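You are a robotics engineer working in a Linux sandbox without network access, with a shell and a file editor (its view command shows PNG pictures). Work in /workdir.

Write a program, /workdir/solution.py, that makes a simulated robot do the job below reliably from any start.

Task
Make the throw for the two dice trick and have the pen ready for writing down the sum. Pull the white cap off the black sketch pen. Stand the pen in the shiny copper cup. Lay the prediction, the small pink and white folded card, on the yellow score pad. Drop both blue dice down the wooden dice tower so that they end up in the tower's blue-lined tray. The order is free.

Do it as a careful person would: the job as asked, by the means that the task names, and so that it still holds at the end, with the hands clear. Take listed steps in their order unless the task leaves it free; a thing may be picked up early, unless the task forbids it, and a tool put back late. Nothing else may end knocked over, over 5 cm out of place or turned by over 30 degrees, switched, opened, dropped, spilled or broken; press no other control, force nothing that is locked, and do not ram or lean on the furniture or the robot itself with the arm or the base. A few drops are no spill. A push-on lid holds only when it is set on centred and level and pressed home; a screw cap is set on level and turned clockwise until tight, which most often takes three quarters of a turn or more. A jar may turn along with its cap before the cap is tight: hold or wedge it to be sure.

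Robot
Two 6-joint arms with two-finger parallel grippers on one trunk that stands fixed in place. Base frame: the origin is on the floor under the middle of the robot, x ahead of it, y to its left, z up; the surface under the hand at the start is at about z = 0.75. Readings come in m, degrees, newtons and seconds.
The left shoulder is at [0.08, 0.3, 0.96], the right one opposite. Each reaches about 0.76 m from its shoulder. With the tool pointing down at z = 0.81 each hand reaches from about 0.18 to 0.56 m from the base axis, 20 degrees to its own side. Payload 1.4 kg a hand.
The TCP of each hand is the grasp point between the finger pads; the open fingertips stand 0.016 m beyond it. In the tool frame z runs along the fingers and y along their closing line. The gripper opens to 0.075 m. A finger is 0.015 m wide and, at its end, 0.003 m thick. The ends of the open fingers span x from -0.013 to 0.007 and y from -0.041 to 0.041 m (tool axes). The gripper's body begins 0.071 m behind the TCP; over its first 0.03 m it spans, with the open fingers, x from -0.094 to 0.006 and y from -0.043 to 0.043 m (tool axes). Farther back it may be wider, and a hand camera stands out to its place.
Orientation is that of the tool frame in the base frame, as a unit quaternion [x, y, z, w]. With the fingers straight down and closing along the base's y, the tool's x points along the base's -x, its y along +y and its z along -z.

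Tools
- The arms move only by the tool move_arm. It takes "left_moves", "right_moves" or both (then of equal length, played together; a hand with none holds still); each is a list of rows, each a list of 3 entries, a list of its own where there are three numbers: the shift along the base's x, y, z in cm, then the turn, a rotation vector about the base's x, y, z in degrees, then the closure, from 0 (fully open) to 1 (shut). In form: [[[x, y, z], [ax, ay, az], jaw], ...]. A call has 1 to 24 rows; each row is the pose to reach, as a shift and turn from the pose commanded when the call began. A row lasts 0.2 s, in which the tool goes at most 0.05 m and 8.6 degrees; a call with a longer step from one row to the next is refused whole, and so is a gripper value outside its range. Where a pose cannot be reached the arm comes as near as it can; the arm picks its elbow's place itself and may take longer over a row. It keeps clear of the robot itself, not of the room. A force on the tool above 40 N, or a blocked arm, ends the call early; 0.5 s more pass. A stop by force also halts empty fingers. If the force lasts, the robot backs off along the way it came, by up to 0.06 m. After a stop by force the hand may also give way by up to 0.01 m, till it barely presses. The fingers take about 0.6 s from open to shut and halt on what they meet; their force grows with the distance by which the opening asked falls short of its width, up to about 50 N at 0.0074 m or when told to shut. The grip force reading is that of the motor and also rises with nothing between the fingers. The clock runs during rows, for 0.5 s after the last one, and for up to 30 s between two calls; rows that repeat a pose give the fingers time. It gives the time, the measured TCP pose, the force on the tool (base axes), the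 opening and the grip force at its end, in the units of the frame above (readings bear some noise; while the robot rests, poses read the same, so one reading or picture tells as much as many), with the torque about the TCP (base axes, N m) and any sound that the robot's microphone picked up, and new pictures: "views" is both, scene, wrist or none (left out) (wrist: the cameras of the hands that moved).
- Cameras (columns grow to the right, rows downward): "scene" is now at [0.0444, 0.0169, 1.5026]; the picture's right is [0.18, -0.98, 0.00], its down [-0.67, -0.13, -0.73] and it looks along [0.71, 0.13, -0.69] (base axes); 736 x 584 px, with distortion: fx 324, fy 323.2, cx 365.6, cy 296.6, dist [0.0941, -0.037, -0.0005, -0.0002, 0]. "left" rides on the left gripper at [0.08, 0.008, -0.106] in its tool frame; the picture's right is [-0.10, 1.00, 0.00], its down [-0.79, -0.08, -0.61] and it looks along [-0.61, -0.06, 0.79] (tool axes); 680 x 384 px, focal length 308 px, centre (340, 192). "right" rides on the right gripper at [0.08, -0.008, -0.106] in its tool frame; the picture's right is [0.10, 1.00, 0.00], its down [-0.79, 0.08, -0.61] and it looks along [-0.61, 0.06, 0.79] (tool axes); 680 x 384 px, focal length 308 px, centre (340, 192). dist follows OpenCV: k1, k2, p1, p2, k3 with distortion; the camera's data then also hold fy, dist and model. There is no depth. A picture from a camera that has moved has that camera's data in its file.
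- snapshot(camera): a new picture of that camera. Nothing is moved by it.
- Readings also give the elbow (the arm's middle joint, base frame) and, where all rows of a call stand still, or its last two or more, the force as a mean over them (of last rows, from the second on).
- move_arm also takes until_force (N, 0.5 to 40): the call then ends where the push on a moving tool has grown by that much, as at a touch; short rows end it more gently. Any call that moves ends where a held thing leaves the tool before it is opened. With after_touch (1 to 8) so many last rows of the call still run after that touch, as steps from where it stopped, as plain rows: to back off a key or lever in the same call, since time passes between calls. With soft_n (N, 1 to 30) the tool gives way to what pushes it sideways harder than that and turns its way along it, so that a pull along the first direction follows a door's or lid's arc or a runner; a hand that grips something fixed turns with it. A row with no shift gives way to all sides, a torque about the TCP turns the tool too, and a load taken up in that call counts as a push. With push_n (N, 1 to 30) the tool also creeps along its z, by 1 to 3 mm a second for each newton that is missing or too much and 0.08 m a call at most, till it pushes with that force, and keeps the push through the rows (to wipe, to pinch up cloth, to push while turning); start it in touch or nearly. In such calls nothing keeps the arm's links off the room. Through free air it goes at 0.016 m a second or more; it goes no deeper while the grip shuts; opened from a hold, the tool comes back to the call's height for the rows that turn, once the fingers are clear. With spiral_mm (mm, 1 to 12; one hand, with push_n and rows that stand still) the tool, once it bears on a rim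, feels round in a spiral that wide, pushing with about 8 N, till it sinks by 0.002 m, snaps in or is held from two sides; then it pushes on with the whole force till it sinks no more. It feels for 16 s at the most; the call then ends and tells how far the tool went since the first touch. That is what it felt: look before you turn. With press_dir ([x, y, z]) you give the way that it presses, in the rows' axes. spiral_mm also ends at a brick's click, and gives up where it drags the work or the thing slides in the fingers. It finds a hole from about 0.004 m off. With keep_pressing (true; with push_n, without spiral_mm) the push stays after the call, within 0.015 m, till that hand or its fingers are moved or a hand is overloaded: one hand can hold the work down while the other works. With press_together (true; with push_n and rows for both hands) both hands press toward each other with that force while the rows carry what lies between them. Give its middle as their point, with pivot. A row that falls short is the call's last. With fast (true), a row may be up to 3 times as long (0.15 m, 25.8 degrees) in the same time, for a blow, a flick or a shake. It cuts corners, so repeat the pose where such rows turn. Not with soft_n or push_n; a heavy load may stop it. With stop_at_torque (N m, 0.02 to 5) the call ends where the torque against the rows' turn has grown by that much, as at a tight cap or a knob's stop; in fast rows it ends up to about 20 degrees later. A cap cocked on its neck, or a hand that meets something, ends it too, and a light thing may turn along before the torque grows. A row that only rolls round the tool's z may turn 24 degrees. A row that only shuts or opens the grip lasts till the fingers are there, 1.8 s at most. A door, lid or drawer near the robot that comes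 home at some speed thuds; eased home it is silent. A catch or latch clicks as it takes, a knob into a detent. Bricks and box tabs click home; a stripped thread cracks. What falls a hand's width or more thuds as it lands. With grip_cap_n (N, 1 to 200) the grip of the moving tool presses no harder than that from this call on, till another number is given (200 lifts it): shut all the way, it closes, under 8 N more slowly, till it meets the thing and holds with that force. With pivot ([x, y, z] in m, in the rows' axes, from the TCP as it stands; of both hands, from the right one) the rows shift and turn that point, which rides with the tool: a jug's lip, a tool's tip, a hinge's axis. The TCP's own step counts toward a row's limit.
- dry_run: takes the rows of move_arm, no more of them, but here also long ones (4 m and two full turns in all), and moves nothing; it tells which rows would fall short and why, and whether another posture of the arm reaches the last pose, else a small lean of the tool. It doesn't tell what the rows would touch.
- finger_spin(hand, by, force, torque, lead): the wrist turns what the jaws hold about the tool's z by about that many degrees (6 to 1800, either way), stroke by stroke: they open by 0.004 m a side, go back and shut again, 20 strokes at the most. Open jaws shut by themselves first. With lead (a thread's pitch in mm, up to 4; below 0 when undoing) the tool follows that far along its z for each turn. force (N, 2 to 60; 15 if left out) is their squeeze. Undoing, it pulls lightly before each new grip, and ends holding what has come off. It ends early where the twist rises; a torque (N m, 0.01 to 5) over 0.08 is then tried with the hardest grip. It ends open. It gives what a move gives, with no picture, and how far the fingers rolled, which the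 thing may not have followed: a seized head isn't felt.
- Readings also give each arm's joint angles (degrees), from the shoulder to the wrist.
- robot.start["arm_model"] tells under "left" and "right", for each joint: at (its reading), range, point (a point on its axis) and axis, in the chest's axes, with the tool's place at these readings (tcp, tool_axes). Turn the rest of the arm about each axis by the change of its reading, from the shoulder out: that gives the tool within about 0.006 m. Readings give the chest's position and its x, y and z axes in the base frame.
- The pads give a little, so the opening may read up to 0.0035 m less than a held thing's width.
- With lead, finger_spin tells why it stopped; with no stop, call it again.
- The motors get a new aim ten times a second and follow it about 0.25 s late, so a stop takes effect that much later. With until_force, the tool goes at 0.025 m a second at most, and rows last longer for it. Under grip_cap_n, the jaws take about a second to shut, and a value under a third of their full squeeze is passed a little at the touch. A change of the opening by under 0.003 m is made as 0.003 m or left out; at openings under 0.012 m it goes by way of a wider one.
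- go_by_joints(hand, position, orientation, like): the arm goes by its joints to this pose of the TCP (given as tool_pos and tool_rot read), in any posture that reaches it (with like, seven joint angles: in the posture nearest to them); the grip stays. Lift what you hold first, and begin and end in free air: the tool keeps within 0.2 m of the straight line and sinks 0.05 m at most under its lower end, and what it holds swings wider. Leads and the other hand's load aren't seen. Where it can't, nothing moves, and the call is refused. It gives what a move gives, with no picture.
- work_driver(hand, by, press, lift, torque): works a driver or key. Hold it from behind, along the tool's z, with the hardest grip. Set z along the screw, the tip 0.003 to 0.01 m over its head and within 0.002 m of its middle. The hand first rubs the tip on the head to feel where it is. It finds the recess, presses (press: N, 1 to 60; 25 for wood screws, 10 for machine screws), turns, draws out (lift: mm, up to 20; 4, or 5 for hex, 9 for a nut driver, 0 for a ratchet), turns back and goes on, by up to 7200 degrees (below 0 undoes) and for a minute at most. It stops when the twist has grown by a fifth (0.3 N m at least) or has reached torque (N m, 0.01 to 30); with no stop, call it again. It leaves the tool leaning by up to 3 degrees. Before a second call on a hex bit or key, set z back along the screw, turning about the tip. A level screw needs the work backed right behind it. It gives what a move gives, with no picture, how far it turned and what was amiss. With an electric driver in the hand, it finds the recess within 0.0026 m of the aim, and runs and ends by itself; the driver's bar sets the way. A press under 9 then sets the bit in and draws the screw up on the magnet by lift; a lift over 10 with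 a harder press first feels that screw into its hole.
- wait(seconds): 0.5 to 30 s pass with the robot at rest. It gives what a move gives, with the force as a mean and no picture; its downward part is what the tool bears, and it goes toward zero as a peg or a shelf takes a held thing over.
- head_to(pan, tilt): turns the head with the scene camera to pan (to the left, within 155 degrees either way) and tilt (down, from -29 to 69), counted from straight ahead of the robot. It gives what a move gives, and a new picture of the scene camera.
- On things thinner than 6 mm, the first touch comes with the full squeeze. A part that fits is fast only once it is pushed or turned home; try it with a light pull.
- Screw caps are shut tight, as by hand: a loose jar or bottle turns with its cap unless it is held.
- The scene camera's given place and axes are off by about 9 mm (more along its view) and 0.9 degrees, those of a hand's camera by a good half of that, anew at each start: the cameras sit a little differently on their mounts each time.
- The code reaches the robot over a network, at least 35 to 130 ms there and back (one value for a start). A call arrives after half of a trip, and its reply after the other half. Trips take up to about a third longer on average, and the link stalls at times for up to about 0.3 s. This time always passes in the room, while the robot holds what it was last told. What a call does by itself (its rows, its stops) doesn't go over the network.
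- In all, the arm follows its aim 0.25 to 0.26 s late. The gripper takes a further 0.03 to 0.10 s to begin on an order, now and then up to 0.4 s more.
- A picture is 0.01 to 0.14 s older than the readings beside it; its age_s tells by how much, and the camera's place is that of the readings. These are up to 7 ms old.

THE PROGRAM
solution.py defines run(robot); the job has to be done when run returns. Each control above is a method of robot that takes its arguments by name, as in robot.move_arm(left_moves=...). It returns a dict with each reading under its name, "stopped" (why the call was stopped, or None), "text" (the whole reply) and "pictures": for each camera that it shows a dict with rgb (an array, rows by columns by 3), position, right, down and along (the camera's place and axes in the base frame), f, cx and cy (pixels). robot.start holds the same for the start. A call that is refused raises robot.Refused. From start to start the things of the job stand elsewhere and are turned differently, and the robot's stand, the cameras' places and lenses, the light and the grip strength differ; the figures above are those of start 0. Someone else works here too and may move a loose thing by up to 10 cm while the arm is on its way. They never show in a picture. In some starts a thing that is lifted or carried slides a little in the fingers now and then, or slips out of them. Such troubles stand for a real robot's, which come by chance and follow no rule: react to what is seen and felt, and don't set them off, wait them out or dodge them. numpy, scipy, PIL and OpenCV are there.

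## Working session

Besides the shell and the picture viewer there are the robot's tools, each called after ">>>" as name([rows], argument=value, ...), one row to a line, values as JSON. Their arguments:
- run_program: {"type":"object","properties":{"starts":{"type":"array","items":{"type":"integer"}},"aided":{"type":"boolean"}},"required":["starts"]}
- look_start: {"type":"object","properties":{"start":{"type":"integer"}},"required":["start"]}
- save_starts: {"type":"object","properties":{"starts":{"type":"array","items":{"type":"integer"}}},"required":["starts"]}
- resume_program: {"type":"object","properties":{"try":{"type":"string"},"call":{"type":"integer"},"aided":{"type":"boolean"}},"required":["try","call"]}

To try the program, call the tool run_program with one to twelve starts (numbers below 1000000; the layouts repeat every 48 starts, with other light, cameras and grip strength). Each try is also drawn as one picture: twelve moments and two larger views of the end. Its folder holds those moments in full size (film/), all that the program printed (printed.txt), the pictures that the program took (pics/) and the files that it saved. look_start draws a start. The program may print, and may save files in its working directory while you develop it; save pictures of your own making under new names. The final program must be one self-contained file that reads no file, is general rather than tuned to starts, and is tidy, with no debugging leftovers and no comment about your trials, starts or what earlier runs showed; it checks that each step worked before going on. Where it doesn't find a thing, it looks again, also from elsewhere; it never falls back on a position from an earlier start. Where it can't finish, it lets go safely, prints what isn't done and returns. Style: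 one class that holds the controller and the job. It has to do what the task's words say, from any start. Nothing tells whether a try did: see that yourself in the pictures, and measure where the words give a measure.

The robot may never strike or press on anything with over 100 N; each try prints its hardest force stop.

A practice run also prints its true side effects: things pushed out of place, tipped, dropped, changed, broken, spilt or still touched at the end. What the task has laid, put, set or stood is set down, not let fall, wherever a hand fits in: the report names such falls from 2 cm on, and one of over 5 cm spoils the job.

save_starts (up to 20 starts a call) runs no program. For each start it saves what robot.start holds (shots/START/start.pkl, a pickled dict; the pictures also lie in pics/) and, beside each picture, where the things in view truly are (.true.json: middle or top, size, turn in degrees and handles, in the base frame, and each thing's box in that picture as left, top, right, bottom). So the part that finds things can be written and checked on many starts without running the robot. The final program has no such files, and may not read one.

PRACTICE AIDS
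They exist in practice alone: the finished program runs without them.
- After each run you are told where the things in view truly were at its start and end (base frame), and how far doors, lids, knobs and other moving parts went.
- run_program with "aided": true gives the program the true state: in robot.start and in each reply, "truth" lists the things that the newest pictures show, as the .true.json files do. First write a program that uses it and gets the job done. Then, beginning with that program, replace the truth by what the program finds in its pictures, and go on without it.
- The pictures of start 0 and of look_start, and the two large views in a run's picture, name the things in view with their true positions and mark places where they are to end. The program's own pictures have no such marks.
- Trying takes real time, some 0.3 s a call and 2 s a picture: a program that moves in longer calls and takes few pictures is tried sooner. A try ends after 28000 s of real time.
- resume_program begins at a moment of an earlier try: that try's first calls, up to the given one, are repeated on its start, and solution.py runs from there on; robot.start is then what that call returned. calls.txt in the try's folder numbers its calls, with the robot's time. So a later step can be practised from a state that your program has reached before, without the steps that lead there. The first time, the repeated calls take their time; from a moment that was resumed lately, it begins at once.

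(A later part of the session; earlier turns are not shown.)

```bash
cd /workdir; ls runs/054_start24032; cat runs/054_start24032/dev.txt | cut -c1-220 | sed -n 1,200p
```

```text
calls.txt
dev.txt
film
film.png
log.pkl
pics
printed.txt
solution.py
views.pkl
wall.pkl
 hand_view left -> view0 play [-0.0, -0.0, -0.0, 0.0, 0.0, -0.0] #3 0.5s
 hand_view right -> view0 play [-0.0, -0.0, -0.0, 0.0, -0.0, 0.0] #3 0.5s
 > survey  #4
  locate tower [view4] -> True [696, -296, 750]h-7 q=0.64 #4 4.7s
  locate cup [view4] -> True [372, 176, 750]h0 q=0.87 #4 0.2s
  locate pad [view4] -> True [746, 65, 750]h158 q=0.90 #4 0.3s
  locate first die [view4] -> True [565, -42, 750]h22 q=0.82 #4 0.6s
  locate second die [view4] -> True [608, -81, 750]h64 q=0.81 #4 0.7s
  locate pen [view4] -> True [455, -17, 750]h95 q=0.67 #4 2.5s
  locate card [view4] -> True [534, 224, 750]h-131 q=0.91 #4 1.1s
 travel left [367, 52, 913]h-38t15 ->  err [-0.4, 0.8, -2.6] F [-2.6, 3.1, -0.3] #5 0.2s
 hand_view left True -> view6 play [-0.0, 0.0, 0.0, 0.0, 0.1, -0.0] #6 0.5s
 travel left [519, 149, 882]h-17t30 ->  err [-0.7, -0.9, 0.6] F [-1.5, 0.1, 1.4] #7 0.1s
 hand_view left True -> view8 play [0.1, -0.0, -0.0, -0.1, -0.1, -0.1] #8 0.5s
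 travel right [358, 29, 909]h-12t15 ->  err [1.4, -0.5, -0.2] F [-5.8, -6.9, -1.3] #10 0.4s
 hand_view right True -> view11 play [0.0, 0.0, 0.0, 0.1, 0.0, -0.1] #11 0.5s
 travel right [520, -93, 878]h-8t30 ->  err [-1.7, 0.1, -1.7] F [-1.7, -0.3, 1.1] #12 0.1s
 hand_view right True -> view13 play [0.1, 0.0, 0.0, 0.0, -0.2, -0.1] #13 0.5s
 > survey  #14
  locate tower [view15] -> True [692, -296, 750]h-8 q=0.70 #15 5.3s
  locate cup [view15] -> True [367, 180, 750]h0 q=0.87 #15 0.2s
  locate pad [view15] -> True [740, 68, 750]h-22 q=0.90 #15 0.4s
  locate first die [view15] -> True [559, -40, 750]h23 q=0.82 #15 0.7s
  locate second die [view15] -> True [602, -79, 750]h66 q=0.82 #15 0.6s
  locate pen [view15] -> True [448, -13, 750]h94 q=0.66 #15 2.3s
  locate card [view15] -> True [529, 228, 750]h-132 q=0.90 #15 1.1s
 > throw_die  #16
  > need tower #16
   plan_pick tower [692, -296, 750]h-8 [36]  -> [right,[-8, 34, 223]h0t60]  #15 0.0s
   plan_pick first die [559, -40, 750]h23 [100]  -> [left,[0, 6, 18]h-90t42]  #15 0.1s
   plan_pick second die [602, -79, 750]h66 [100]  -> [right,[0, 6, 18]h-90t42]  #15 0.1s
  safer_place  -> [572, -266, 750]h-8  #15 0.8s
  > slide_tower [572, -266, 750]h-8 #16
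   plan_pick tower [692, -296, 750]h-8 [36]  -> [right,[-8, 34, 223]h0t60]  #15 0.0s
   grip right 0.04 -> 0.04  #16 0.0s
   travel right [689, -261, 1023]h-8t60 ->  err [0.4, 0.7, 2.4] F [4.7, -0.2, 2.0] #17 0.2s
   hand_view right True -> view18 play [0.0, 0.0, 0.0, 0.0, 0.0, 0.0] #18 0.2s
   locate tower [view18,view19] -> True [691, -292, 750]h-9 q=0.72 #19 2.4s
   glide right [688, -257, 1013]h-9t60 ->  err [-0.4, -0.5, -4.4] F [3.0, -0.6, 0.4] #20 0.0s
   glide right [688, -257, 988]h-9t60 ->  err [0.3, -0.5, -1.2] F [6.0, 0.3, 1.3] #21 0.0s
   hand_view right False -> view22 play [0.0, 0.0, 0.0, 0.0, 0.0, 0.0] #22 0.0s
   locate tower [view22,view23] -> True [691, -291, 750]h-10 q=0.79 #23 3.0s
   > close_on right tower [688, -257, 973]h-9t60 #24
    glide right [688, -257, 973]h-9t60 0.25 ->  err [-0.5, -0.7, 0.8] F [6.3, 0.7, -0.3] #24 0.0s
    grip right 0 -> 0.0056  #25 0.0s
   glide right [688, -257, 983]h-9t60 0.25 ->  err [-3.4, -0.1, -7.8] F [-4.5, -0.2, -3.5] #26 0.0s
   glide right [569, -231, 983]h-8t60 0.25 ->  err [0.4, -2.0, -8.2] F [5.6, 0.7, -2.1] #28 0.0s
   glide right [569, -231, 973]h-8t60 0.25 ->  err [0.3, -1.1, -0.2] F [4.3, 0.2, 0.8] #29 0.0s
   > let_go right [569, -232, 973]h-8t60 #30
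    grip right 0.04 -> 0.0396  #30 0.0s
    glide right [569, -232, 1023]h-8t60 ->  err [-0.3, 1.8, -0.8] F [-0.2, -1.6, -2.8] #31 0.0s
   hand_view right True -> view32 play [0.0, 0.0, 0.0, 0.0, 0.0, 0.0] #32 0.2s
   locate tower [view32,view33] -> True [574, -265, 750]h-8 q=0.78 #33 2.9s
 > survey  #34
  locate tower [view35] -> True [575, -267, 750]h-6 q=0.76 #35 5.7s
  locate cup [view35] -> True [367, 180, 750]h0 q=0.87 #35 0.3s
  locate pad [view35] -> True [740, 68, 750]h-22 q=0.90 #35 0.4s
  locate first die [view35] -> True [559, -40, 750]h23 q=0.82 #35 0.7s
  locate second die [view35] -> True [602, -79, 750]h66 q=0.82 #35 0.8s
  locate pen [view35] -> True [448, -13, 750]h94 q=0.66 #35 2.2s
  locate card [view35] -> True [529, 228, 750]h-132 q=0.90 #35 1.2s
 > throw_die  #36
  > need tower #36
  safer_place  ->   #35 0.0s
  > inspect first die #36
   travel right [467, -35, 915]h3t15 ->  err [1.0, -0.7, 0.3] F [-5.4, -2.8, -1.8] #36 0.8s
   hand_view right True -> view37 play [-0.0, 0.0, 0.0, 0.0, 0.0, 0.0] #37 0.4s
   locate first die [view37,view38]  -> True [560, -40, 750]h11 q=0.82 #38 0.5s
  plan_drop left -> [7.775,[577, -172, 989]h-43t75]  #38 0.5s
  plan_guard right -> [1.93,[605, -391, 817]h84t75]  #38 0.5s
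  plan_drop right -> [1.767,[579, -179, 974]h12t40]  #38 0.3s
  plan_guard left -> [inf,None]  #38 0.2s
  plan_pick first die [560, -40, 750]h11 [100]  [left] -> [left,[0, 6, 18]h-90t42]  #38 0.1s
  > pick_up first die [100] left [0, 6, 18]h-90t42 #39
   grip left 0.05 -> 0.05  #39 0.0s
   travel left [558, -34, 818]h-79t42 ->  err [0.1, 1.4, 1.7] F [-13.9, 6.9, 0.6] #42 0.5s
   hand_view left True -> view43 play [-0.1, 0.0, 0.0, -0.1, 0.1, -0.0] #43 0.5s
   locate first die [view43,view44] -> True [559, -41, 750]h13 q=0.82 #44 0.8s
   glide left [557, -35, 808]h-77t42 ->  err [-2.1, 1.6, -3.3] F [0.4, 0.1, 1.2] #45 0.0s
   glide left [557, -35, 783]h-77t42 ->  err [-1.6, 0.4, -0.1] F [-2.8, 1.3, 1.8] #46 0.0s
   hand_view left False -> view47 play [-0.1, 0.0, 0.0, -0.1, 0.1, -0.0] #47 0.0s
   locate first die [view47,view48] -> True [558, -42, 750]h10 q=0.93 #48 0.7s
   > close_on left first die [557, -35, 768]h-77t42 #49
    glide left [557, -35, 768]h-77t42 0.25 ->  err [-2.0, -0.4, 2.0] F [-2.6, 2.2, 2.1] #49 0.0s
    grip left 0 -> 0.0168  #50 0.0s
   glide left [557, -35, 818]h-77t42 ->  err [-2.3, -0.2, -6.4] F [4.4, -2.4, -2.0] #51 0.0s
  > drop_die left #52
   > bring_to left tower  #52
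    plan_drop left -> [7.775,[577, -172, 989]h-43t75]  #51 0.4s
    travel left [577, -172, 1039]h-43t75 ->  err [-0.8, -0.1, 1.9] F [0.1, -0.2, 2.3] #52 0.2s
    hand_view left True -> view53 play [0.0, 0.0, 0.0, 0.0, 0.0, 0.0] #53 0.2s
    locate tower [view53,view54] -> True [573, -272, 750]h-7 q=0.79 #54 2.5s
    glide left [577, -178, 1039]h-43t75 ->  err [-0.9, 1.3, -0.6] F [-9.1, 8.5, -3.4] #56 0.0s
    glide left [577, -178, 1001]h-43t75 ->  err [-0.2, -0.3, 1.2] F [0.1, -1.0, 2.0] #59 0.0s
    hand_view left False -> view60 play [0.0, 0.0, 0.0, 0.0, 0.0, 0.0] #60 0.0s
    locate tower [view60,view61] -> True [573, -272, 750]h-7 q=0.80 #61 2.5s
   glide left [577, -178, 989]h-43t75 0.25 ->  err [-0.8, 0.8, 0.7] F [0.6, -0.1, 1.7] #62 0.0s
   plan_guard right -> [1.93,[602, -397, 817]h83t75]  #62 0.5s
   grip right 0.03 -> 0.0296  #63 0.0s
   travel right [602, -397, 847]h83t75 ->  err [-0.5, -1.1, -1.6] F [0.1, -0.6, -0.4] #65 0.1s
   glide right [602, -397, 817]h83t75 ->  err [0.6, 0.6, -0.7] F [-2.7, -0.4, 2.7] #66 0.0s
   > release left [577, -178, 989]h-43t75 #67
    glide left [577, -178, 989]h-43t75 0.25 ->  err [-0.9, -0.9, 2.6] F [-6.8, 6.0, -1.2] #67 0.0s
    > let_go left [577, -178, 989]h-43t75 0.05 0.03 #68
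     grip left 0.03 -> 0.0296  #68 0.0s
     glide left [577, -178, 1039]h-43t75 ->  err [-0.4, -0.2, -0.1] F [-6.1, 5.5, -2.1] #69 0.0s
   glide right [602, -397, 857]h83t75 ->  err [-0.3, 1.3, -2.1] F [1.8, -0.1, -3.8] #70 0.0s
 > survey  #71
  locate tower [view75] -> True [575, -269, 750]h-7 q=0.76 #75 5.4s
  locate cup [view75] -> True [368, 180, 750]h0 q=0.87 #75 0.2s
  locate pad [view75] -> True [741, 66, 750]h158 q=0.90 #75 0.3s
  locate first die [view75] -> True [603, -80, 750]h66 q=0.82 #75 0.7s
  locate second die [view75] -> False - #75 0.6s
  locate pen [view75] -> True [449, -15, 750]h95 q=0.67 #75 2.1s
  locate card [view75] -> True [530, 226, 750]h-132 q=0.90 #75 1.0s
 > throw_die  #76
  > need tower #76
  safer_place  ->   #75 0.0s
  > inspect first die #76
   travel right [474, -64, 886]h-3t30 ->  err [-0.3, -0.4, 0.3] F [-4.5, -1.8, 1.0] #76 0.3s
   hand_view right True -> view77 play [0.1, -0.0, 0.0, 0.0, -0.1, -0.1] #77 0.5s
   locate first die [view77,view78]  -> True [603, -80, 750]h81 q=0.78 #78 0.7s
  plan_drop left -> [7.806,[578, -174, 989]h-43t75]  #78 0.5s
  plan_guard right -> [1.93,[611, -333, 817]h-97t75]  #78 0.5s
  plan_drop right -> [1.771,[580, -181, 974]h12t40]  #78 0.3s
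  plan_guard left -> [inf,None]  #78 0.3s
  plan_pick first die [603, -80, 750]h81 [100]  [left] ->   #78 0.0s
  > shift first die [100]   #79
   plan_pick first die [376, 0, 750]h0 [100]  [left] -> [left,[-2, 0, 19]h0t15]  #78 0.2s
   plan_pick first die [376, 0, 750]h30 [100]  [left] -> [left,[-2, 0, 19]h0t15]  #78 0.2s
   plan_pick first die [376, 0, 750]h60 [100]  [left] -> [left,[0, 2, 19]h-90t15]  #78 0.1s
   plan_pick first die [376, 0, 750]h90 [100]  [left] -> [left,[0, 2, 19]h-90t15]  #78 0.1s
   plan_pick first die [376, 0, 750]h120 [100]  [left] -> [left,[0, 2, 19]h-90t15]  #78 0.1s
   plan_pick first die [376, 0, 750]h150 [100]  [left] -> [left,[2, 0, 19]h-180t15]  #78 0.1s
   plan_pick first die [376, 0, 750]h180 [100]  [left] -> [left,[2, 0, 19]h-180t15]  #78 0.1s
   plan_pick first die [376, 0, 750]h-150 [100]  [left] -> [left,[2, 0, 19]h-180t15]  #78 0.2s
   plan_pick first die [376, 0, 750]h-120 [100]  [left] -> [left,[-2, 0, 19]h0t15]  #78 0.2s
   plan_pick first die [376, 0, 750]h-90 [100]  [left] -> [left,[0, -2, 19]h90t15]  #78 0.2s
   plan_pick first die [376, 0, 750]h-60 [100]  [left] -> [left,[0, -2, 19]h90t15]  #78 0.2s
   plan_pick first die [376, 0, 750]h-30 [100]  [left] -> [left,[-2, 0, 19]h0t15]  #78 0.2s
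   plan_pick first die [603, -80, 750]h81 [100]  -> [right,[0, 6, 18]h-90t42]  #78 0.1s
   > pick_up first die [100] right [0, 6, 18]h-90t42 #79
    grip right 0.05 -> 0.0496  #79 0.0s
    travel right [597, -79, 818]h-9t42 ->  err [-3.2, -0.5, -1.9] F [-5.6, -2.7, 0.7] #80 0.6s
    hand_view right True -> view81 play [0.1, 0.0, 0.0, -0.0, -0.1, -0.0] #81 0.4s
    locate first die [view81,view82] -> True [603, -80, 750]h79 q=0.85 #82 0.7s
    glide right [597, -79, 808]h-11t42 ->  err [0.3, -1.2, 2.1] F [-4.7, -2.6, 0.4] #83 0.0s
    glide right [597, -79, 783]h-11t42 ->  err [-0.3, -0.8, -0.1] F [-0.7, 0.6, 1.1] #84 0.0s
    hand_view right False -> view85 play [0.1, 0.0, 0.0, -0.0, -0.1, -0.0] #85 0.0s
    locate first die [view85,view86] -> True [603, -79, 750]h80 q=0.81 #86 0.6s
    > close_on right first die [597, -79, 768]h-11t42 #87
     glide right [597, -79, 768]h-11t42 0.25 ->  err [-0.5, 1.1, 1.2] F [0.5, -0.7, 1.3] #87 0.0s
     grip right 0 -> 0.0168  #88 0.0s
    glide right [597, -79, 818]h-11t42 ->  err [-0.5, 0.0, -4.0] F [1.7, 0.5, -1.5] #89 0.0s
   > set_down right [12] #90
    travel right [371, 3, 819]h-30t42 ->  err [0.5, -1.6, -1.2] F [0.7, 0.9, 2.2] #90 0.1s
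    hand_view right True -> view91 play [-0.1, 0.0, 0.0, 0.0, 0.1, 0.1] #91 0.4s
    glide right [371, 3, 784]h-30t42 ->  err [0.0, -1.2, -0.8] F [0.9, -1.1, 1.5] #92 0.0s
    > release right [371, 3, 769]h-30t42 #93
     glide right [371, 3, 769]h-30t42 0.25 ->  err [0.6, -0.9, 0.2] F [0.5, 0.3, 2.2] #93 0.0s
     > let_go right [371, 3, 769]h-30t42 0.05 None #94
      grip right 0.05 -> 0.05  #94 0.0s
      glide right [371, 3, 819]h-30t42 ->  err [-0.0, -0.1, -1.2] F [1.8, 0.0, -1.0] #95 0.0s
 > survey  #96
  locate tower [view98] -> True [573, -268, 750]h-7 q=0.77 #98 5.3s
  locate cup [view98] -> True [368, 179, 750]h0 q=0.87 #98 0.3s
  locate pad [view98] -> True [740, 65, 750]h158 q=0.90 #98 0.4s
  locate first die [view98] -> True [374, 0, 750]h56 q=0.84 #98 0.7s
  locate second die [view98] -> False - #98 0.6s
  locate pen [view98] -> True [448, -15, 750]h94 q=0.67 #98 1.8s
  locate card [view98] -> True [530, 226, 750]h-132 q=0.90 #98 1.0s
 > throw_die  #99
  > need tower #99
  safer_place  ->   #98 0.0s
  > inspect first die #99
   travel right [350, 1, 879]h19t0 ->  err [-1.7, 0.4, -1.5] F [1.2, 0.0, 1.2] #99 0.3s
   hand_view right True -> view100 play [-0.0, 0.0, 0.0, 0.1, 0.1, -0.0] #100 0.4s
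   locate first die [view100,view101]  -> True [374, 0, 750]h59 q=0.82 #101 0.4s
  plan_drop left -> [7.771,[577, -173, 989]h-43t75]  #101 0.5s
  plan_guard right -> [1.93,[609, -332, 817]h-97t75]  #101 0.5s
  plan_drop right -> [1.772,[578, -181, 974]h12t40]  #101 0.2s
  plan_guard left -> [inf,None]  #101 0.2s
  plan_pick first die [374, 0, 750]h59 [100]  [left] -> [left,[2, 0, 19]h-180t15]  #101 0.1s
  > pick_up first die [100] left [2, 0, 19]h-180t15 #102
   grip left 0.05 -> 0.0496  #102 0.0s
   travel left [375, 1, 819]h-121t15 ->  err [-2.2, -0.7, 0.5] F [-0.6, 0.5, 1.6] #105 0.6s
   hand_view left True -> view106 play [-0.0, -0.0, 0.0, 0.1, -0.0, -0.0] #106 0.5s
   locate first die [view106,view107] -> True [373, 0, 750]h61 q=0.86 #107 0.4s
   glide left [374, 1, 809]h-119t15 ->  err [-2.0, 0.3, -0.5] F [-0.1, -0.3, 0.8] #108 0.0s
   glide left [374, 1, 784]h-119t15 ->  err [-1.6, -0.2, 0.4] F [-2.2, 1.3, 0.6] #109 0.0s
   hand_view left False -> view110 play [-0.0, -0.0, 0.0, 0.1, -0.0, -0.0] #110 0.0s
   locate first die [view110,view111] -> True [373, -1, 750]h61 q=0.89 #111 0.4s
   > close_on left first die [374, 1, 769]h-119t15 #112
    glide left [374, 1, 769]h-119t15 0.25 ->  err [-1.0, -0.8, 1.7] F [0.0, -0.1, 2.0] #112 0.0s
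    grip left 0 -> 0.0168  #113 0.0s
   glide left [374, 1, 819]h-119t15 ->  err [-1.5, 0.4, -3.9] F [0.7, -0.4, -2.5] #114 0.0s
  > drop_die left #115
   > bring_to left tower  #115
    plan_drop left -> [7.771,[577, -173, 989]h-43t75]  #114 0.4s
    travel left [577, -173, 1039]h-43t75 ->  err [-2.4, -0.3, 1.7] F [-1.9, 1.3, 1.2] #115 0.2s
```

```bash
cd /workdir; cat src/a_head.py src/b_geom.py src/c_vision.py
```

```text
"""Two dice trick: dice down the tower, card on the pad, pen uncapped and stood in the cup.

The arms and cameras are only roughly calibrated, so every hand picture is matched against the
head camera's picture of the mottled table top. That refines a model of the joint and mount errors,
and all things and poses are then handled in one true frame (metres, degrees).
"""
from collections import Counter, namedtuple
from contextlib import suppress
from itertools import product

import cv2
import numpy as np
from scipy.optimize import least_squares
from scipy.sparse.csgraph import dijkstra
from scipy.spatial.distance import cdist
from scipy.spatial.transform import Rotation

HANDS = ("left", "right")
SIDE = {"left": 1, "right": -1}
OTHER = {"left": "right", "right": "left"}
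TABLE = 0.75
MOST_STEPS, MOST_SETBACKS = 30, 8
UP = np.array([0.0, 0.0, 1.0])

# The arm: six joints, from the shoulder to the wrist.
UPPER_ARM, FOREARM, WRIST, ELBOW_BEND = 0.264, 0.2522, 0.074, 13.76
WRIST_TO_TCP = np.array([0.044, 0.0, 0.1663])
JOINT_LOW = np.array([-140.0, -84.0, 31.0, -85.0, 6.0, -114.0])
JOINT_HIGH = np.array([140.0, 114.0, 168.0, 85.0, 174.0, 114.0])
JOINT_FRICTION = np.array([0.15, 0.6, 0.4, 0.25, 0.28, 0.28])
JOINT_PLAY = np.array([0.15, 0.12, 0.15, 0.25, 0.25, 0.3])
JOINT_SWEEP = np.radians([0.55, 0.55, 0.45, 0.25, 0.18, 0.11])
PARKED = np.array([-70.0, 4.0, 104.0, 66.0, 90.0, 0.0])
FULL_OPENING = 0.075
FINGERTIP = np.array([(0.006, 0.0, 0.0155), (-0.005, 0.0, 0.015)])
PINCH, PINCH_IN_AIR = np.array([0.001, 0.0, 0.01]), np.array([-0.001, 0.0, 0.006])
PALM = np.array([-0.03, 0.0, -0.045])
SIGHT = np.array([-0.42, 0.0, 0.91])
HOVER, SKIM = 0.05, 0.01
MARGIN, WIDE_BERTH = 0.004, 0.03
TRUNK = [(np.array([0.0, 0.0, 0.8]), np.eye(3), np.array([0.17, 0.45, 0.078]), 0.0),
         (np.array([0.0, 0.0, 1.2]), np.eye(3), 0.4 * UP, 0.08),
         (np.array([0.06, 0.3, 0.91]), np.eye(3), 0.09 * UP, 0.07),
         (np.array([0.06, -0.3, 0.91]), np.eye(3), 0.09 * UP, 0.07)]

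# Expected size of the calibration errors. Head: turn and shift of its camera. Each arm: joint
# zeros, sag under torque, play under gravity, turn and shift of its camera.
HEAD_ERROR = [0.6, 0.6, 0.6, 0.005, 0.005, 0.012]
ARM_ERROR = [0.8, 0.8, 0.8, 2.0, 2.0, 3.5, 0.05, 0.08, 0.3, 0.3, 0.15, 0.15,
             0.35, 0.35, 0.35, 0.0035, 0.0035, 0.007]
ERROR_SIZE = np.array(HEAD_ERROR + ARM_ERROR + ARM_ERROR)
ERROR_PART = {"scene": slice(0, 6), "left": slice(6, 24), "right": slice(24, 42)}

# The map of the table top.
MAP_CORNER, MAP_CELL, MAP_SHAPE = np.array([0.16, -0.72]), 0.002, (420, 720)
CLUTTER_HEIGHT = 0.03
SEARCH_SPOTS = [np.array([x, y, TABLE]) for x, y in ((0.42, 0.36), (0.66, 0.36), (0.68, 0.1), (0.42, 0.1),
                                                     (0.42, -0.16), (0.66, -0.16), (0.68, -0.42), (0.42, -0.42))]

# The things. Like a pose of the TCP, a place is a point and axes; its point is level with the underside.
DIE = 0.018
CUP_RIM, CUP_FOOT, CUP_HEIGHT, CUP_FLOOR = 0.039, 0.022, 0.081, 0.004
PAD_HALF, PAD_BINDING, PAD_HEIGHT = (0.0525, 0.065), 0.018, 0.008
CARD_HALF, LEAF_LENGTH, LEAF_SLOPE = (0.022, 0.0145), 0.029, 60.0
PEN_LENGTH, PEN_RADIUS, BARREL_END = 0.128, 0.004, 0.104
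CAP_LENGTH, CAP_RADIUS = 0.034, 0.005
TRAY_HALF, TRAY_HEIGHT, TRAY_FLOOR, TRAY_WALL = (0.056, 0.135), 0.03, 0.008, 0.008
SHAFT_MIDDLE, SHAFT_HALF, SHAFT_HEIGHT = 0.079, 0.048, 0.23
BAFFLE_END, OVER_TRAY = np.array([0.0, 0.089, 0.18]), np.array([0.0, -0.09, 0.074])


# ---------------------------------------------------------------------------- geometry

def rot_x(degrees):
    c, s = np.cos(np.radians(degrees)), np.sin(np.radians(degrees))
    return np.array([[1, 0, 0], [0, c, -s], [0, s, c]])


def rot_y(degrees):
    c, s = np.cos(np.radians(degrees)), np.sin(np.radians(degrees))
    return np.array([[c, 0, s], [0, 1, 0], [-s, 0, c]])


def rot_z(degrees):
    c, s = np.cos(np.radians(degrees)), np.sin(np.radians(degrees))
    return np.array([[c, -s, 0], [s, c, 0], [0, 0, 1]])


def rot_vector(vector):
    return cv2.Rodrigues(np.radians(vector))[0]


def turn_between(before, after):
    """Rotation vector, in degrees about the base's axes, from one orientation to another."""
    return Rotation.from_matrix(after @ before.T).as_rotvec(degrees=True)


def wrap(degrees, period=360.0):
    return (degrees + period / 2) % period - period / 2


def heading_of(vector):
    return np.degrees(np.arctan2(vector[1], vector[0]))


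def length(vector):
    return float(np.linalg.norm(vector))


def placed(pose, points):
    return points @ pose[1].T + pose[0]


def chain(outer, inner):
    return placed(outer, inner[0]), outer[1] @ inner[1]


def undo(pose):
    return -pose[0] @ pose[1], pose[1].T


def raised(pose, rise):
    return pose[0] + rise * UP, pose[1]


def drawn_back(pose, stroke):
    """A pose of the TCP shifted level, against the way that the fingers point."""
    return pose[0] - stroke * rot_z(heading_of(pose[1][:, 2]))[:, 0], pose[1]


def between(start, end, count):
    """Poses in even steps on the straight way from one pose to another, without the first."""
    turn = turn_between(start[1], end[1])
    return [(start[0] + share * (end[0] - start[0]), rot_vector(share * turn) @ start[1])
            for share in np.linspace(0, 1, count + 1)[1:]]


def lying(point, heading, level=TABLE):
    return np.array([point[0], point[1], level]), rot_z(heading)


def first(option):
    return option[0]


def tool_axes(heading, tilt=0.0, roll=0.0):
    """Fingers tilted from straight down toward a heading; unrolled, they close level."""
    return rot_z(heading) @ rot_y(180.0 - tilt) @ rot_z(roll)


def arm_base(hand):
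    return np.array([0.06, 0.3 * SIDE[hand], 0.96])


def range_from(hand, point):
    return length((point[:2] - arm_base(hand)[:2]))


def hands_by_range(point):
    return sorted(HANDS, key=lambda hand: range_from(hand, point))


def bearing_from(hand, point):
    return heading_of(point[:2] - arm_base(hand)[:2])


def arm_chain(hand, joints):
    """Shoulder, elbow, the two wrist joints, the axis of the second, the TCP and the tool's axes."""
    side = SIDE[hand]
    swing = rot_z(-side * joints[0])
    shoulder = arm_base(hand) + 0.02 * swing[:, 0]
    elbow = shoulder + UPPER_ARM * swing @ rot_y(joints[1])[:, 2]
    pitch_joint = elbow + FOREARM * swing @ rot_y(joints[1] + joints[2] - ELBOW_BEND)[:, 2]
    pitched = swing @ rot_y(joints[1] + joints[2] + joints[3])
    yaw_joint = pitch_joint + WRIST * pitched[:, 2]
    axes = pitched @ rot_x(-side * (joints[4] - 90.0)) @ rot_z(-side * joints[5])
    return shoulder, elbow, pitch_joint, yaw_joint, -pitched[:, 0], yaw_joint + axes @ WRIST_TO_TCP, axes


def forward(hand, joints):
    return arm_chain(hand, joints)[-2:]


def inverse(hand, position, axes):
    """The joint angles for a pose of the TCP, or None where it is out of reach."""
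    side = SIDE[hand]
    wrist = position - axes @ WRIST_TO_TCP - arm_base(hand)
    swing = heading_of(wrist)
    local = rot_z(-swing) @ axes
    pitch = np.degrees(np.arctan2(local[0, 2], local[2, 2])) % 360
    yaw = -np.degrees(np.arcsin(np.clip(local[1, 2], -1, 1)))
    roll = heading_of((rot_y(pitch) @ rot_x(yaw)).T @ local[:, 0])
    out = np.hypot(wrist[0], wrist[1]) - 0.02 - WRIST * np.sin(np.radians(pitch))
    up = wrist[2] - WRIST * np.cos(np.radians(pitch))
    cosine = (out ** 2 + up ** 2 - UPPER_ARM ** 2 - FOREARM ** 2) / (2 * UPPER_ARM * FOREARM)
    if abs(cosine) > 1:
        return None
    bend = np.arccos(cosine)
    lift = np.degrees(np.arctan2(out, up) - np.arctan2(FOREARM * np.sin(bend), UPPER_ARM + FOREARM * cosine))
    elbow = np.degrees(bend) + ELBOW_BEND
    return np.array([-side * swing, lift, elbow, pitch - lift - elbow, 90.0 - side * yaw, -side * roll])


def solve(hand, position, axes):
    """The joint angles for a pose of the TCP, or None where they would leave their ranges."""
    joints = inverse(hand, position, axes)
    return joints if joints is not None and (JOINT_LOW < joints).all() and (joints < JOINT_HIGH).all() else None


def gravity_torques(hand, joints):
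    """Rough torque of the arm's weight on the shoulder, the elbow and the first two wrist joints."""
    shoulder, elbow, pitch_joint, yaw_joint, yaw_axis, _, axes = arm_chain(hand, joints)
    centres = np.array([(shoulder + elbow) / 2, (elbow + pitch_joint) / 2, (pitch_joint + yaw_joint) / 2,
                        yaw_joint, yaw_joint + 0.06 * axes[:, 2]])
    weights = np.array([14.0, 10.0, 4.5, 4.0, 6.0])
    pitch_axis = rot_z(-SIDE[hand] * joints[0])[:, 1]
    hinges = ((shoulder, pitch_axis, 0), (elbow, pitch_axis, 1), (pitch_joint, pitch_axis, 2),
              (yaw_joint, SIDE[hand] * yaw_axis, 4))
    levers = [(weights[link:] @ (centres[link:] - point), axis) for point, axis, link in hinges]
    return np.array([lever[0] * axis[1] - lever[1] * axis[0] for lever, axis in levers])


def joint_errors(errors, torques):
    """How far the joints truly stand from their readings."""
    offsets = errors[:6].copy()
    offsets[1:5] += (errors[6:10] + [0.04, 0.06, 0.15, 0.15]) * torques
    offsets[3:5] += (errors[10:12] + 0.1) * np.tanh(torques[2:] / 0.05)
    return offsets


def box(low, high):
    return np.array(list(product(*zip(low, high))), float)


def ring(radius, height, count=20):
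    angles = np.linspace(0, 2 * np.pi, count, endpoint=False)
    return np.stack([radius * np.cos(angles), radius * np.sin(angles), np.full(count, height)], axis=1)


def finger_solids(opening):
    """Convex pieces of the fingers and the gripper's body, in the tool frame."""
    tip = [(6, 0, 15.5), (6, 3, 15.5), (-4, 0, 15), (-4, 3, 15)]
    waist = [(6, 0, -10), (6, 7.3, -10), (-29.5, 0, -10)]
    root = [(6, 23.5, -50), (6, 25, -70), (6, 0, -70), (-70, 0, -50), (-94, 0, -60), (-94, 25, -60)]
    solids = [(np.array(piece) / 1000 + [0, opening / 2, 0]) * [1, side, 1]
              for side in (1, -1) for piece in (tip + waist, waist + root)]
    return solids + [box((-0.094, -0.05, -0.09), (0.006, 0.05, -0.064))]


def hand_spheres(opening, mount):
    """Spheres (x, y, z, radius) that cover the hand and its camera, in the tool frame."""
    finger = np.array([(5, 1.5, 14, 2), (-7, 1.5, 13, 3), (2, 3, 0, 4), (0, 5, -15, 6), (-2, 9, -32, 9),
                       (-5, 13, -55, 12), (-17, 3, 0, 4), (-28, 4, -15, 6), (-42, 7, -34, 9),
                       (-62, 10, -52, 11), (-84, 13, -65, 12), (-35, 13, -58, 13)]) / 1000
    finger = finger + [0, opening / 2, 0, 0]
    rail = [(x, y, -0.078, 0.016) for x in (-0.008, -0.044, -0.08) for y in (-0.03, 0.0, 0.03)]
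    motors = [(-0.044, 0, -0.11, 0.032), (-0.044, 0, -0.165, 0.034), (-0.08, 0, -0.10, 0.018)]
    stalk = [(x, 0, -0.116, 0.008) for x in (0.0, 0.025, 0.05, 0.07)]
    camera = mount[0] + box((-0.011, -0.011, -0.023), (0.011, 0.011, -0.001)) @ mount[1]
    return np.vstack([finger, finger * [1, -1, 1, 1], rail, motors, stalk, np.c_[camera, np.full(8, 0.002)]])


def arm_spheres(hand, joints, on_hand):
    """Spheres that cover the arm from the elbow on, in the base frame; those on the hand come first."""
    _, elbow, pitch_joint, yaw_joint, yaw_axis, position, axes = arm_chain(hand, joints)
    links = [(*(yaw_joint + 0.055 * yaw_axis), 0.04), (*pitch_joint, 0.045), (*elbow, 0.055)]
    links += [(*(elbow + share * (pitch_joint - elbow)), 0.042) for share in (0.25, 0.5, 0.75)]
    return np.vstack([np.c_[on_hand[:, :3] @ axes.T + position, on_hand[:, 3]], links])


def arm_solids(hand, joints):
    """Convex solids that cover the arm up to the gripper's body, in the base frame."""
    shoulder, elbow, pitch_joint, yaw_joint, yaw_axis, *pose = arm_chain(hand, joints)
    ball = np.vstack([ring(0.7, -0.7, 8), ring(1, 0, 12), ring(0.7, 0.7, 8), UP, -UP])
    links = ((shoulder, elbow, 0.07), (elbow, pitch_joint, 0.06), (pitch_joint, yaw_joint + 0.055 * yaw_axis, 0.052))
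    on_hand = (box((-0.1, -0.045, -0.21), (0.0, 0.045, -0.08)), box((0.0, -0.025, -0.14), (0.105, 0.025, -0.095)))
    return ([np.vstack([start + radius * ball, end + radius * ball]) for start, end, radius in links] +
            [placed(pose, solid) for solid in on_hand])


def solid_distance(solid, points):
    """Distance of points from a block: centre, axes, half sizes and the radius round its z axis."""
    centre, axes, half, radius = solid
    beyond = np.abs((points - centre) @ axes) - half
    flat = np.linalg.norm(np.maximum(beyond[:, :2], 0), axis=1) + np.minimum(beyond[:, :2].max(axis=1), 0) - radius
    return np.hypot(np.maximum(flat, 0), np.maximum(beyond[:, 2], 0)) + np.minimum(np.maximum(flat, beyond[:, 2]), 0)


def share_hidden(points, camera, solids):
    """The share of some points that solids hide, or nearly hide, from a camera."""
    lines = np.linspace(points, [camera], 16)[1:].reshape(-1, 3)
    gaps = np.reshape([solid_distance(solid, lines) for solid in solids], (-1, len(points)))
    return (gaps < 0.01).any(axis=0).mean()


# ---------------------------------------------------------------------------- pictures

def ramp(values, low, high):
    return np.clip((values - low) / (high - low), 0, 1)


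def disc(radius):
    return cv2.getStructuringElement(cv2.MORPH_ELLIPSE, (2 * radius + 1,) * 2)


def make_view(picture, zoom=1):
    """A picture without lens distortion, split into log colour ratios and brightness."""
    lens = np.array([[picture["f"], 0, picture["cx"]], [0, picture.get("fy", picture["f"]), picture["cy"]], [0, 0, 1]])
    rgb = np.asarray(picture["rgb"], np.float32)
    zoomed = np.diag([zoom, zoom, 1.0]) @ lens
    if zoom != 1 or "dist" in picture:
        size = (rgb.shape[1] * zoom, rgb.shape[0] * zoom)
        maps = cv2.initUndistortRectifyMap(lens, np.array(picture.get("dist", [0.0] * 5), float), None, zoomed,
                                           size, cv2.CV_32FC1)
        rgb = cv2.remap(rgb, *maps, cv2.INTER_LINEAR)
    smooth = cv2.GaussianBlur(rgb, (0, 0), 0.9) + 4
    return {"lens": zoomed, "red": np.log(smooth[..., 0] / smooth[..., 1]), "light": smooth[..., 1].copy(),
            "warm": np.log(smooth[..., 1] / smooth[..., 2]), "colours": {}, "grounds": {}, "zoom": zoom,
            "valid": np.ones(rgb.shape[:2], np.float32), "at": np.array(picture["position"], float),
            "axes": np.array([picture["right"], picture["down"], picture["along"]], float)}


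def project(view, points):
    seen = (points - view["at"]) @ view["axes"].T @ view["lens"].T
    return seen[..., :2] / np.maximum(seen[..., 2:], 0.005)


def sight_lines(view, pixels):
    """Directions, in the camera's own axes, through pixels."""
    return np.c_[pixels, np.ones(len(pixels))] @ np.linalg.inv(view["lens"]).T


def onto_level(at, directions, height):
    return at + directions * (height - at[2]) / np.minimum(directions[:, 2:], -1e-3)


def map_points(cells):
    return np.c_[MAP_CORNER + MAP_CELL * np.asarray(cells, float), np.full(len(cells), TABLE)]


def map_range(point):
    """The distance of each cell of the map from a point."""
    rows, columns = np.ogrid[:MAP_SHAPE[0], :MAP_SHAPE[1]]
    row, column = (point[:2] - MAP_CORNER) / MAP_CELL
    return np.hypot(rows - row, columns - column) * MAP_CELL


def map_distance(taken):
    """The distance of each cell of the map from the nearest one that is taken."""
    return cv2.distanceTransform(np.uint8(~taken), cv2.DIST_L2, 5).clip(0, 500) * MAP_CELL


def map_cells(points):
    cells = np.rint((np.atleast_2d(points)[:, :2] - MAP_CORNER) / MAP_CELL).astype(int)
    return tuple(np.clip(cells, 0, np.array(MAP_SHAPE) - 1).T)


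def to_map(view, image, height=TABLE):
    """An image laid flat on a level plane: rows run along x, columns along y."""
    plane = np.array([[0, MAP_CELL, MAP_CORNER[0]], [MAP_CELL, 0, MAP_CORNER[1]], [0, 0, height]])
    plane[:, 2] -= view["at"]
    warp = view["lens"] @ view["axes"] @ plane
    flat = cv2.warpPerspective(image, warp, MAP_SHAPE[::-1], flags=cv2.INTER_LINEAR | cv2.WARP_INVERSE_MAP)
    rows, columns = np.ogrid[:MAP_SHAPE[0], :MAP_SHAPE[1]]
    return flat * (warp[2, 0] * columns + warp[2, 1] * rows + warp[2, 2] > 0.02)


def paint(image, view, solids, value, margin=0):
    """Draws the outlines of convex solids, filled, into an image."""
    for solid in solids:
        ahead = solid[(solid - view["at"]) @ view["axes"][2] > 0.01]
        if len(ahead):
            hull = cv2.convexHull(np.clip(project(view, ahead), -4000, 4000).astype(np.int32))
            cv2.fillConvexPoly(image, hull, value)
            cv2.polylines(image, [hull], True, value, 2 * margin + 1)
    return image


def bare_table(view):
    red, warm = view["red"], view["warm"]
    bare = (red > 0.24) & (red + warm < 1.3) & (warm > -0.3) & (warm < np.minimum(1.2 * red - 0.1, 0.45))
    return bare.astype(np.float32) * view["valid"]


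def table_points(view):
    """Points all over the table top: the convex hull of the largest stretch of its colour."""
    bare = cv2.morphologyEx(bare_table(view).astype(np.uint8), cv2.MORPH_OPEN, np.ones((13, 13)))
    outline = max(cv2.findContours(bare, cv2.RETR_EXTERNAL, cv2.CHAIN_APPROX_SIMPLE)[0], key=cv2.contourArea)
    inside = cv2.fillConvexPoly(np.zeros_like(bare), cv2.convexHull(outline), 1)
    pixels = np.argwhere(inside[::6, ::6])[:, ::-1] * 6
    return onto_level(view["at"], sight_lines(view, pixels) @ view["axes"], TABLE)


def table_pattern(view, farthest=2.0):
    """The table top's mottling on the map, with even contrast, and where it is known."""
    known = to_map(view, cv2.erode(bare_table(view), np.ones((9, 9)))) > 0.99
    known = (known & (map_range(view["at"]) < farthest)).astype(np.float32)
    red = to_map(view, view["red"]).astype(np.float32)

    def local_mean(image, size):
        return cv2.GaussianBlur(image * known, (0, 0), size) / (cv2.GaussianBlur(known, (0, 0), size) + 1e-3)

    detail = local_mean(red, 1.2) - local_mean(red, 4.5)
    return np.clip(detail / (local_mean(np.abs(detail), 8) + 0.003), -2.5, 2.5) * known, known


def match_patches(seen, reference, reach, most=70, half=14):
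    """Map cells of patches of one table pattern, and where they lie in another."""
    (pattern, known), (target, target_known) = seen, reference
    size, border = 2 * half + 1, half + reach
    usable = (cv2.blur(known, (size, size)) > 0.7) & (cv2.blur(target_known, (size, size)) > 0.5)
    target = np.pad(target, border)
    cells = np.argwhere(usable[half:-half:6, half:-half:6]) * 6 + half
    sources, found = [], []
    for row, column in cells[np.random.default_rng(0).permutation(len(cells))[:most]]:
        fit = cv2.matchTemplate(target[row:row + 2 * border + 1, column:column + 2 * border + 1],
                                pattern[row - half:row + half + 1, column - half:column + half + 1],
                                cv2.TM_CCOEFF_NORMED)
        i, j = np.unravel_index(fit.argmax(), fit.shape)
        if fit[i, j] > 0.4 and 0 < min(i, j) and max(i, j) < 2 * reach:
            peak = [(a - c) / (2 * min(a - 2 * b + c, -1e-6)) for a, b, c in (fit[i - 1:i + 2, j], fit[i, j - 1:j + 2])]
            sources.append((row, column))
            found.append((row + i - reach + peak[0], column + j - reach + peak[1]))
    return np.array(sources, float), np.array(found, float)


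def agreeing_matches(sources, found, tolerance):
    """Only the matches that one view of a plane explains."""
    if len(sources) < 10:
        return [], []
    _, agree = cv2.findHomography(sources, found, cv2.RANSAC, tolerance)
    agree = np.zeros(len(sources), bool) if agree is None else agree.ravel() > 0
    if agree.sum() < max(10, 0.3 * len(sources)):
        return [], []
    return map_points(sources[agree]), map_points(found[agree])


def climb(score, start, steps, rounds=4):
    """Pattern search for a high score; returns the score and its place."""
    best, steps = np.array(start, float), np.array(steps, float)
    top, tried = score(best), set()
    moves = [move for move in product(*[(1, -1, 0) if step else (0,) for step in steps]) if 0 < np.abs(move).sum() < 3]
    for _ in range(rounds):
        for _ in range(12):
            before = top
            for move in moves:
                trial = best + move * steps
                if (key := tuple(trial.round(7))) not in tried and (value := score(trial)) > top:
                    top, best = value, trial
                tried.add(key)
            if top == before:
                break
        steps = steps / 2
    return top, best


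def sample(image, pixels):
    pixels = np.asarray(pixels, np.float32).reshape(-1, 1, 2)
    return cv2.remap(image, pixels, None, cv2.INTER_LINEAR, borderMode=cv2.BORDER_REPLICATE)[:, 0]


def camera_shift(views, mount):
    """How far a hand's camera sits from its given place, by the open fingers' outline, and how clear that is."""
    corners = np.array([(6, 21.3, -45), (6, 7.3, -10), (6, 5.4, 0), (6, 3.4, 12), (6, 1.5, 15.5), (2, 0, 15.3),
                        (-4, 0, 14), (-15, 0, 4), (-29, 0, -9.5)]) / 1000 + [0, FULL_OPENING / 2, 0]
    stations = np.linspace(0, len(corners) - 1, 57)
    outline = np.stack([np.interp(stations, np.arange(len(corners)), corners[:, k]) for k in range(3)], axis=1)
    images = [np.dstack([view["red"], view["warm"], 0.3 * np.log(view["light"])]) for view in views]

    def contrast(shift, gap):
        steps = []
        for side in (1, -1):
            edge = project({"at": mount[0] + shift, "axes": mount[1], "lens": views[0]["lens"]}, outline * [1, side, 1])
            along = np.gradient(edge, axis=0)
            outward = gap * along[:, ::-1] * [-1, 1] / np.linalg.norm(along, axis=1, keepdims=True)
            steps += [sample(image, edge + outward) - sample(image, edge - outward) for image in images]
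        return np.tanh(np.linalg.norm(steps, axis=-1) / 0.35).mean()

    grid = np.array(list(product(range(-5, 6), range(-5, 6), range(-4, 5)))) * [0.0025, 0.0025, 0.006] @ mount[1]
    shift = max(grid, key=lambda s: contrast(s, 5.0))
    axes = mount[1] * [[1], [1], [3]]
    for gap, step in ((4.0, 0.001), (1.8, 0.0005)):
        quality, more = climb(lambda s: contrast(shift + s @ axes, gap), np.zeros(3), [step] * 3)
        shift = shift + more @ axes
    return shift, quality
```

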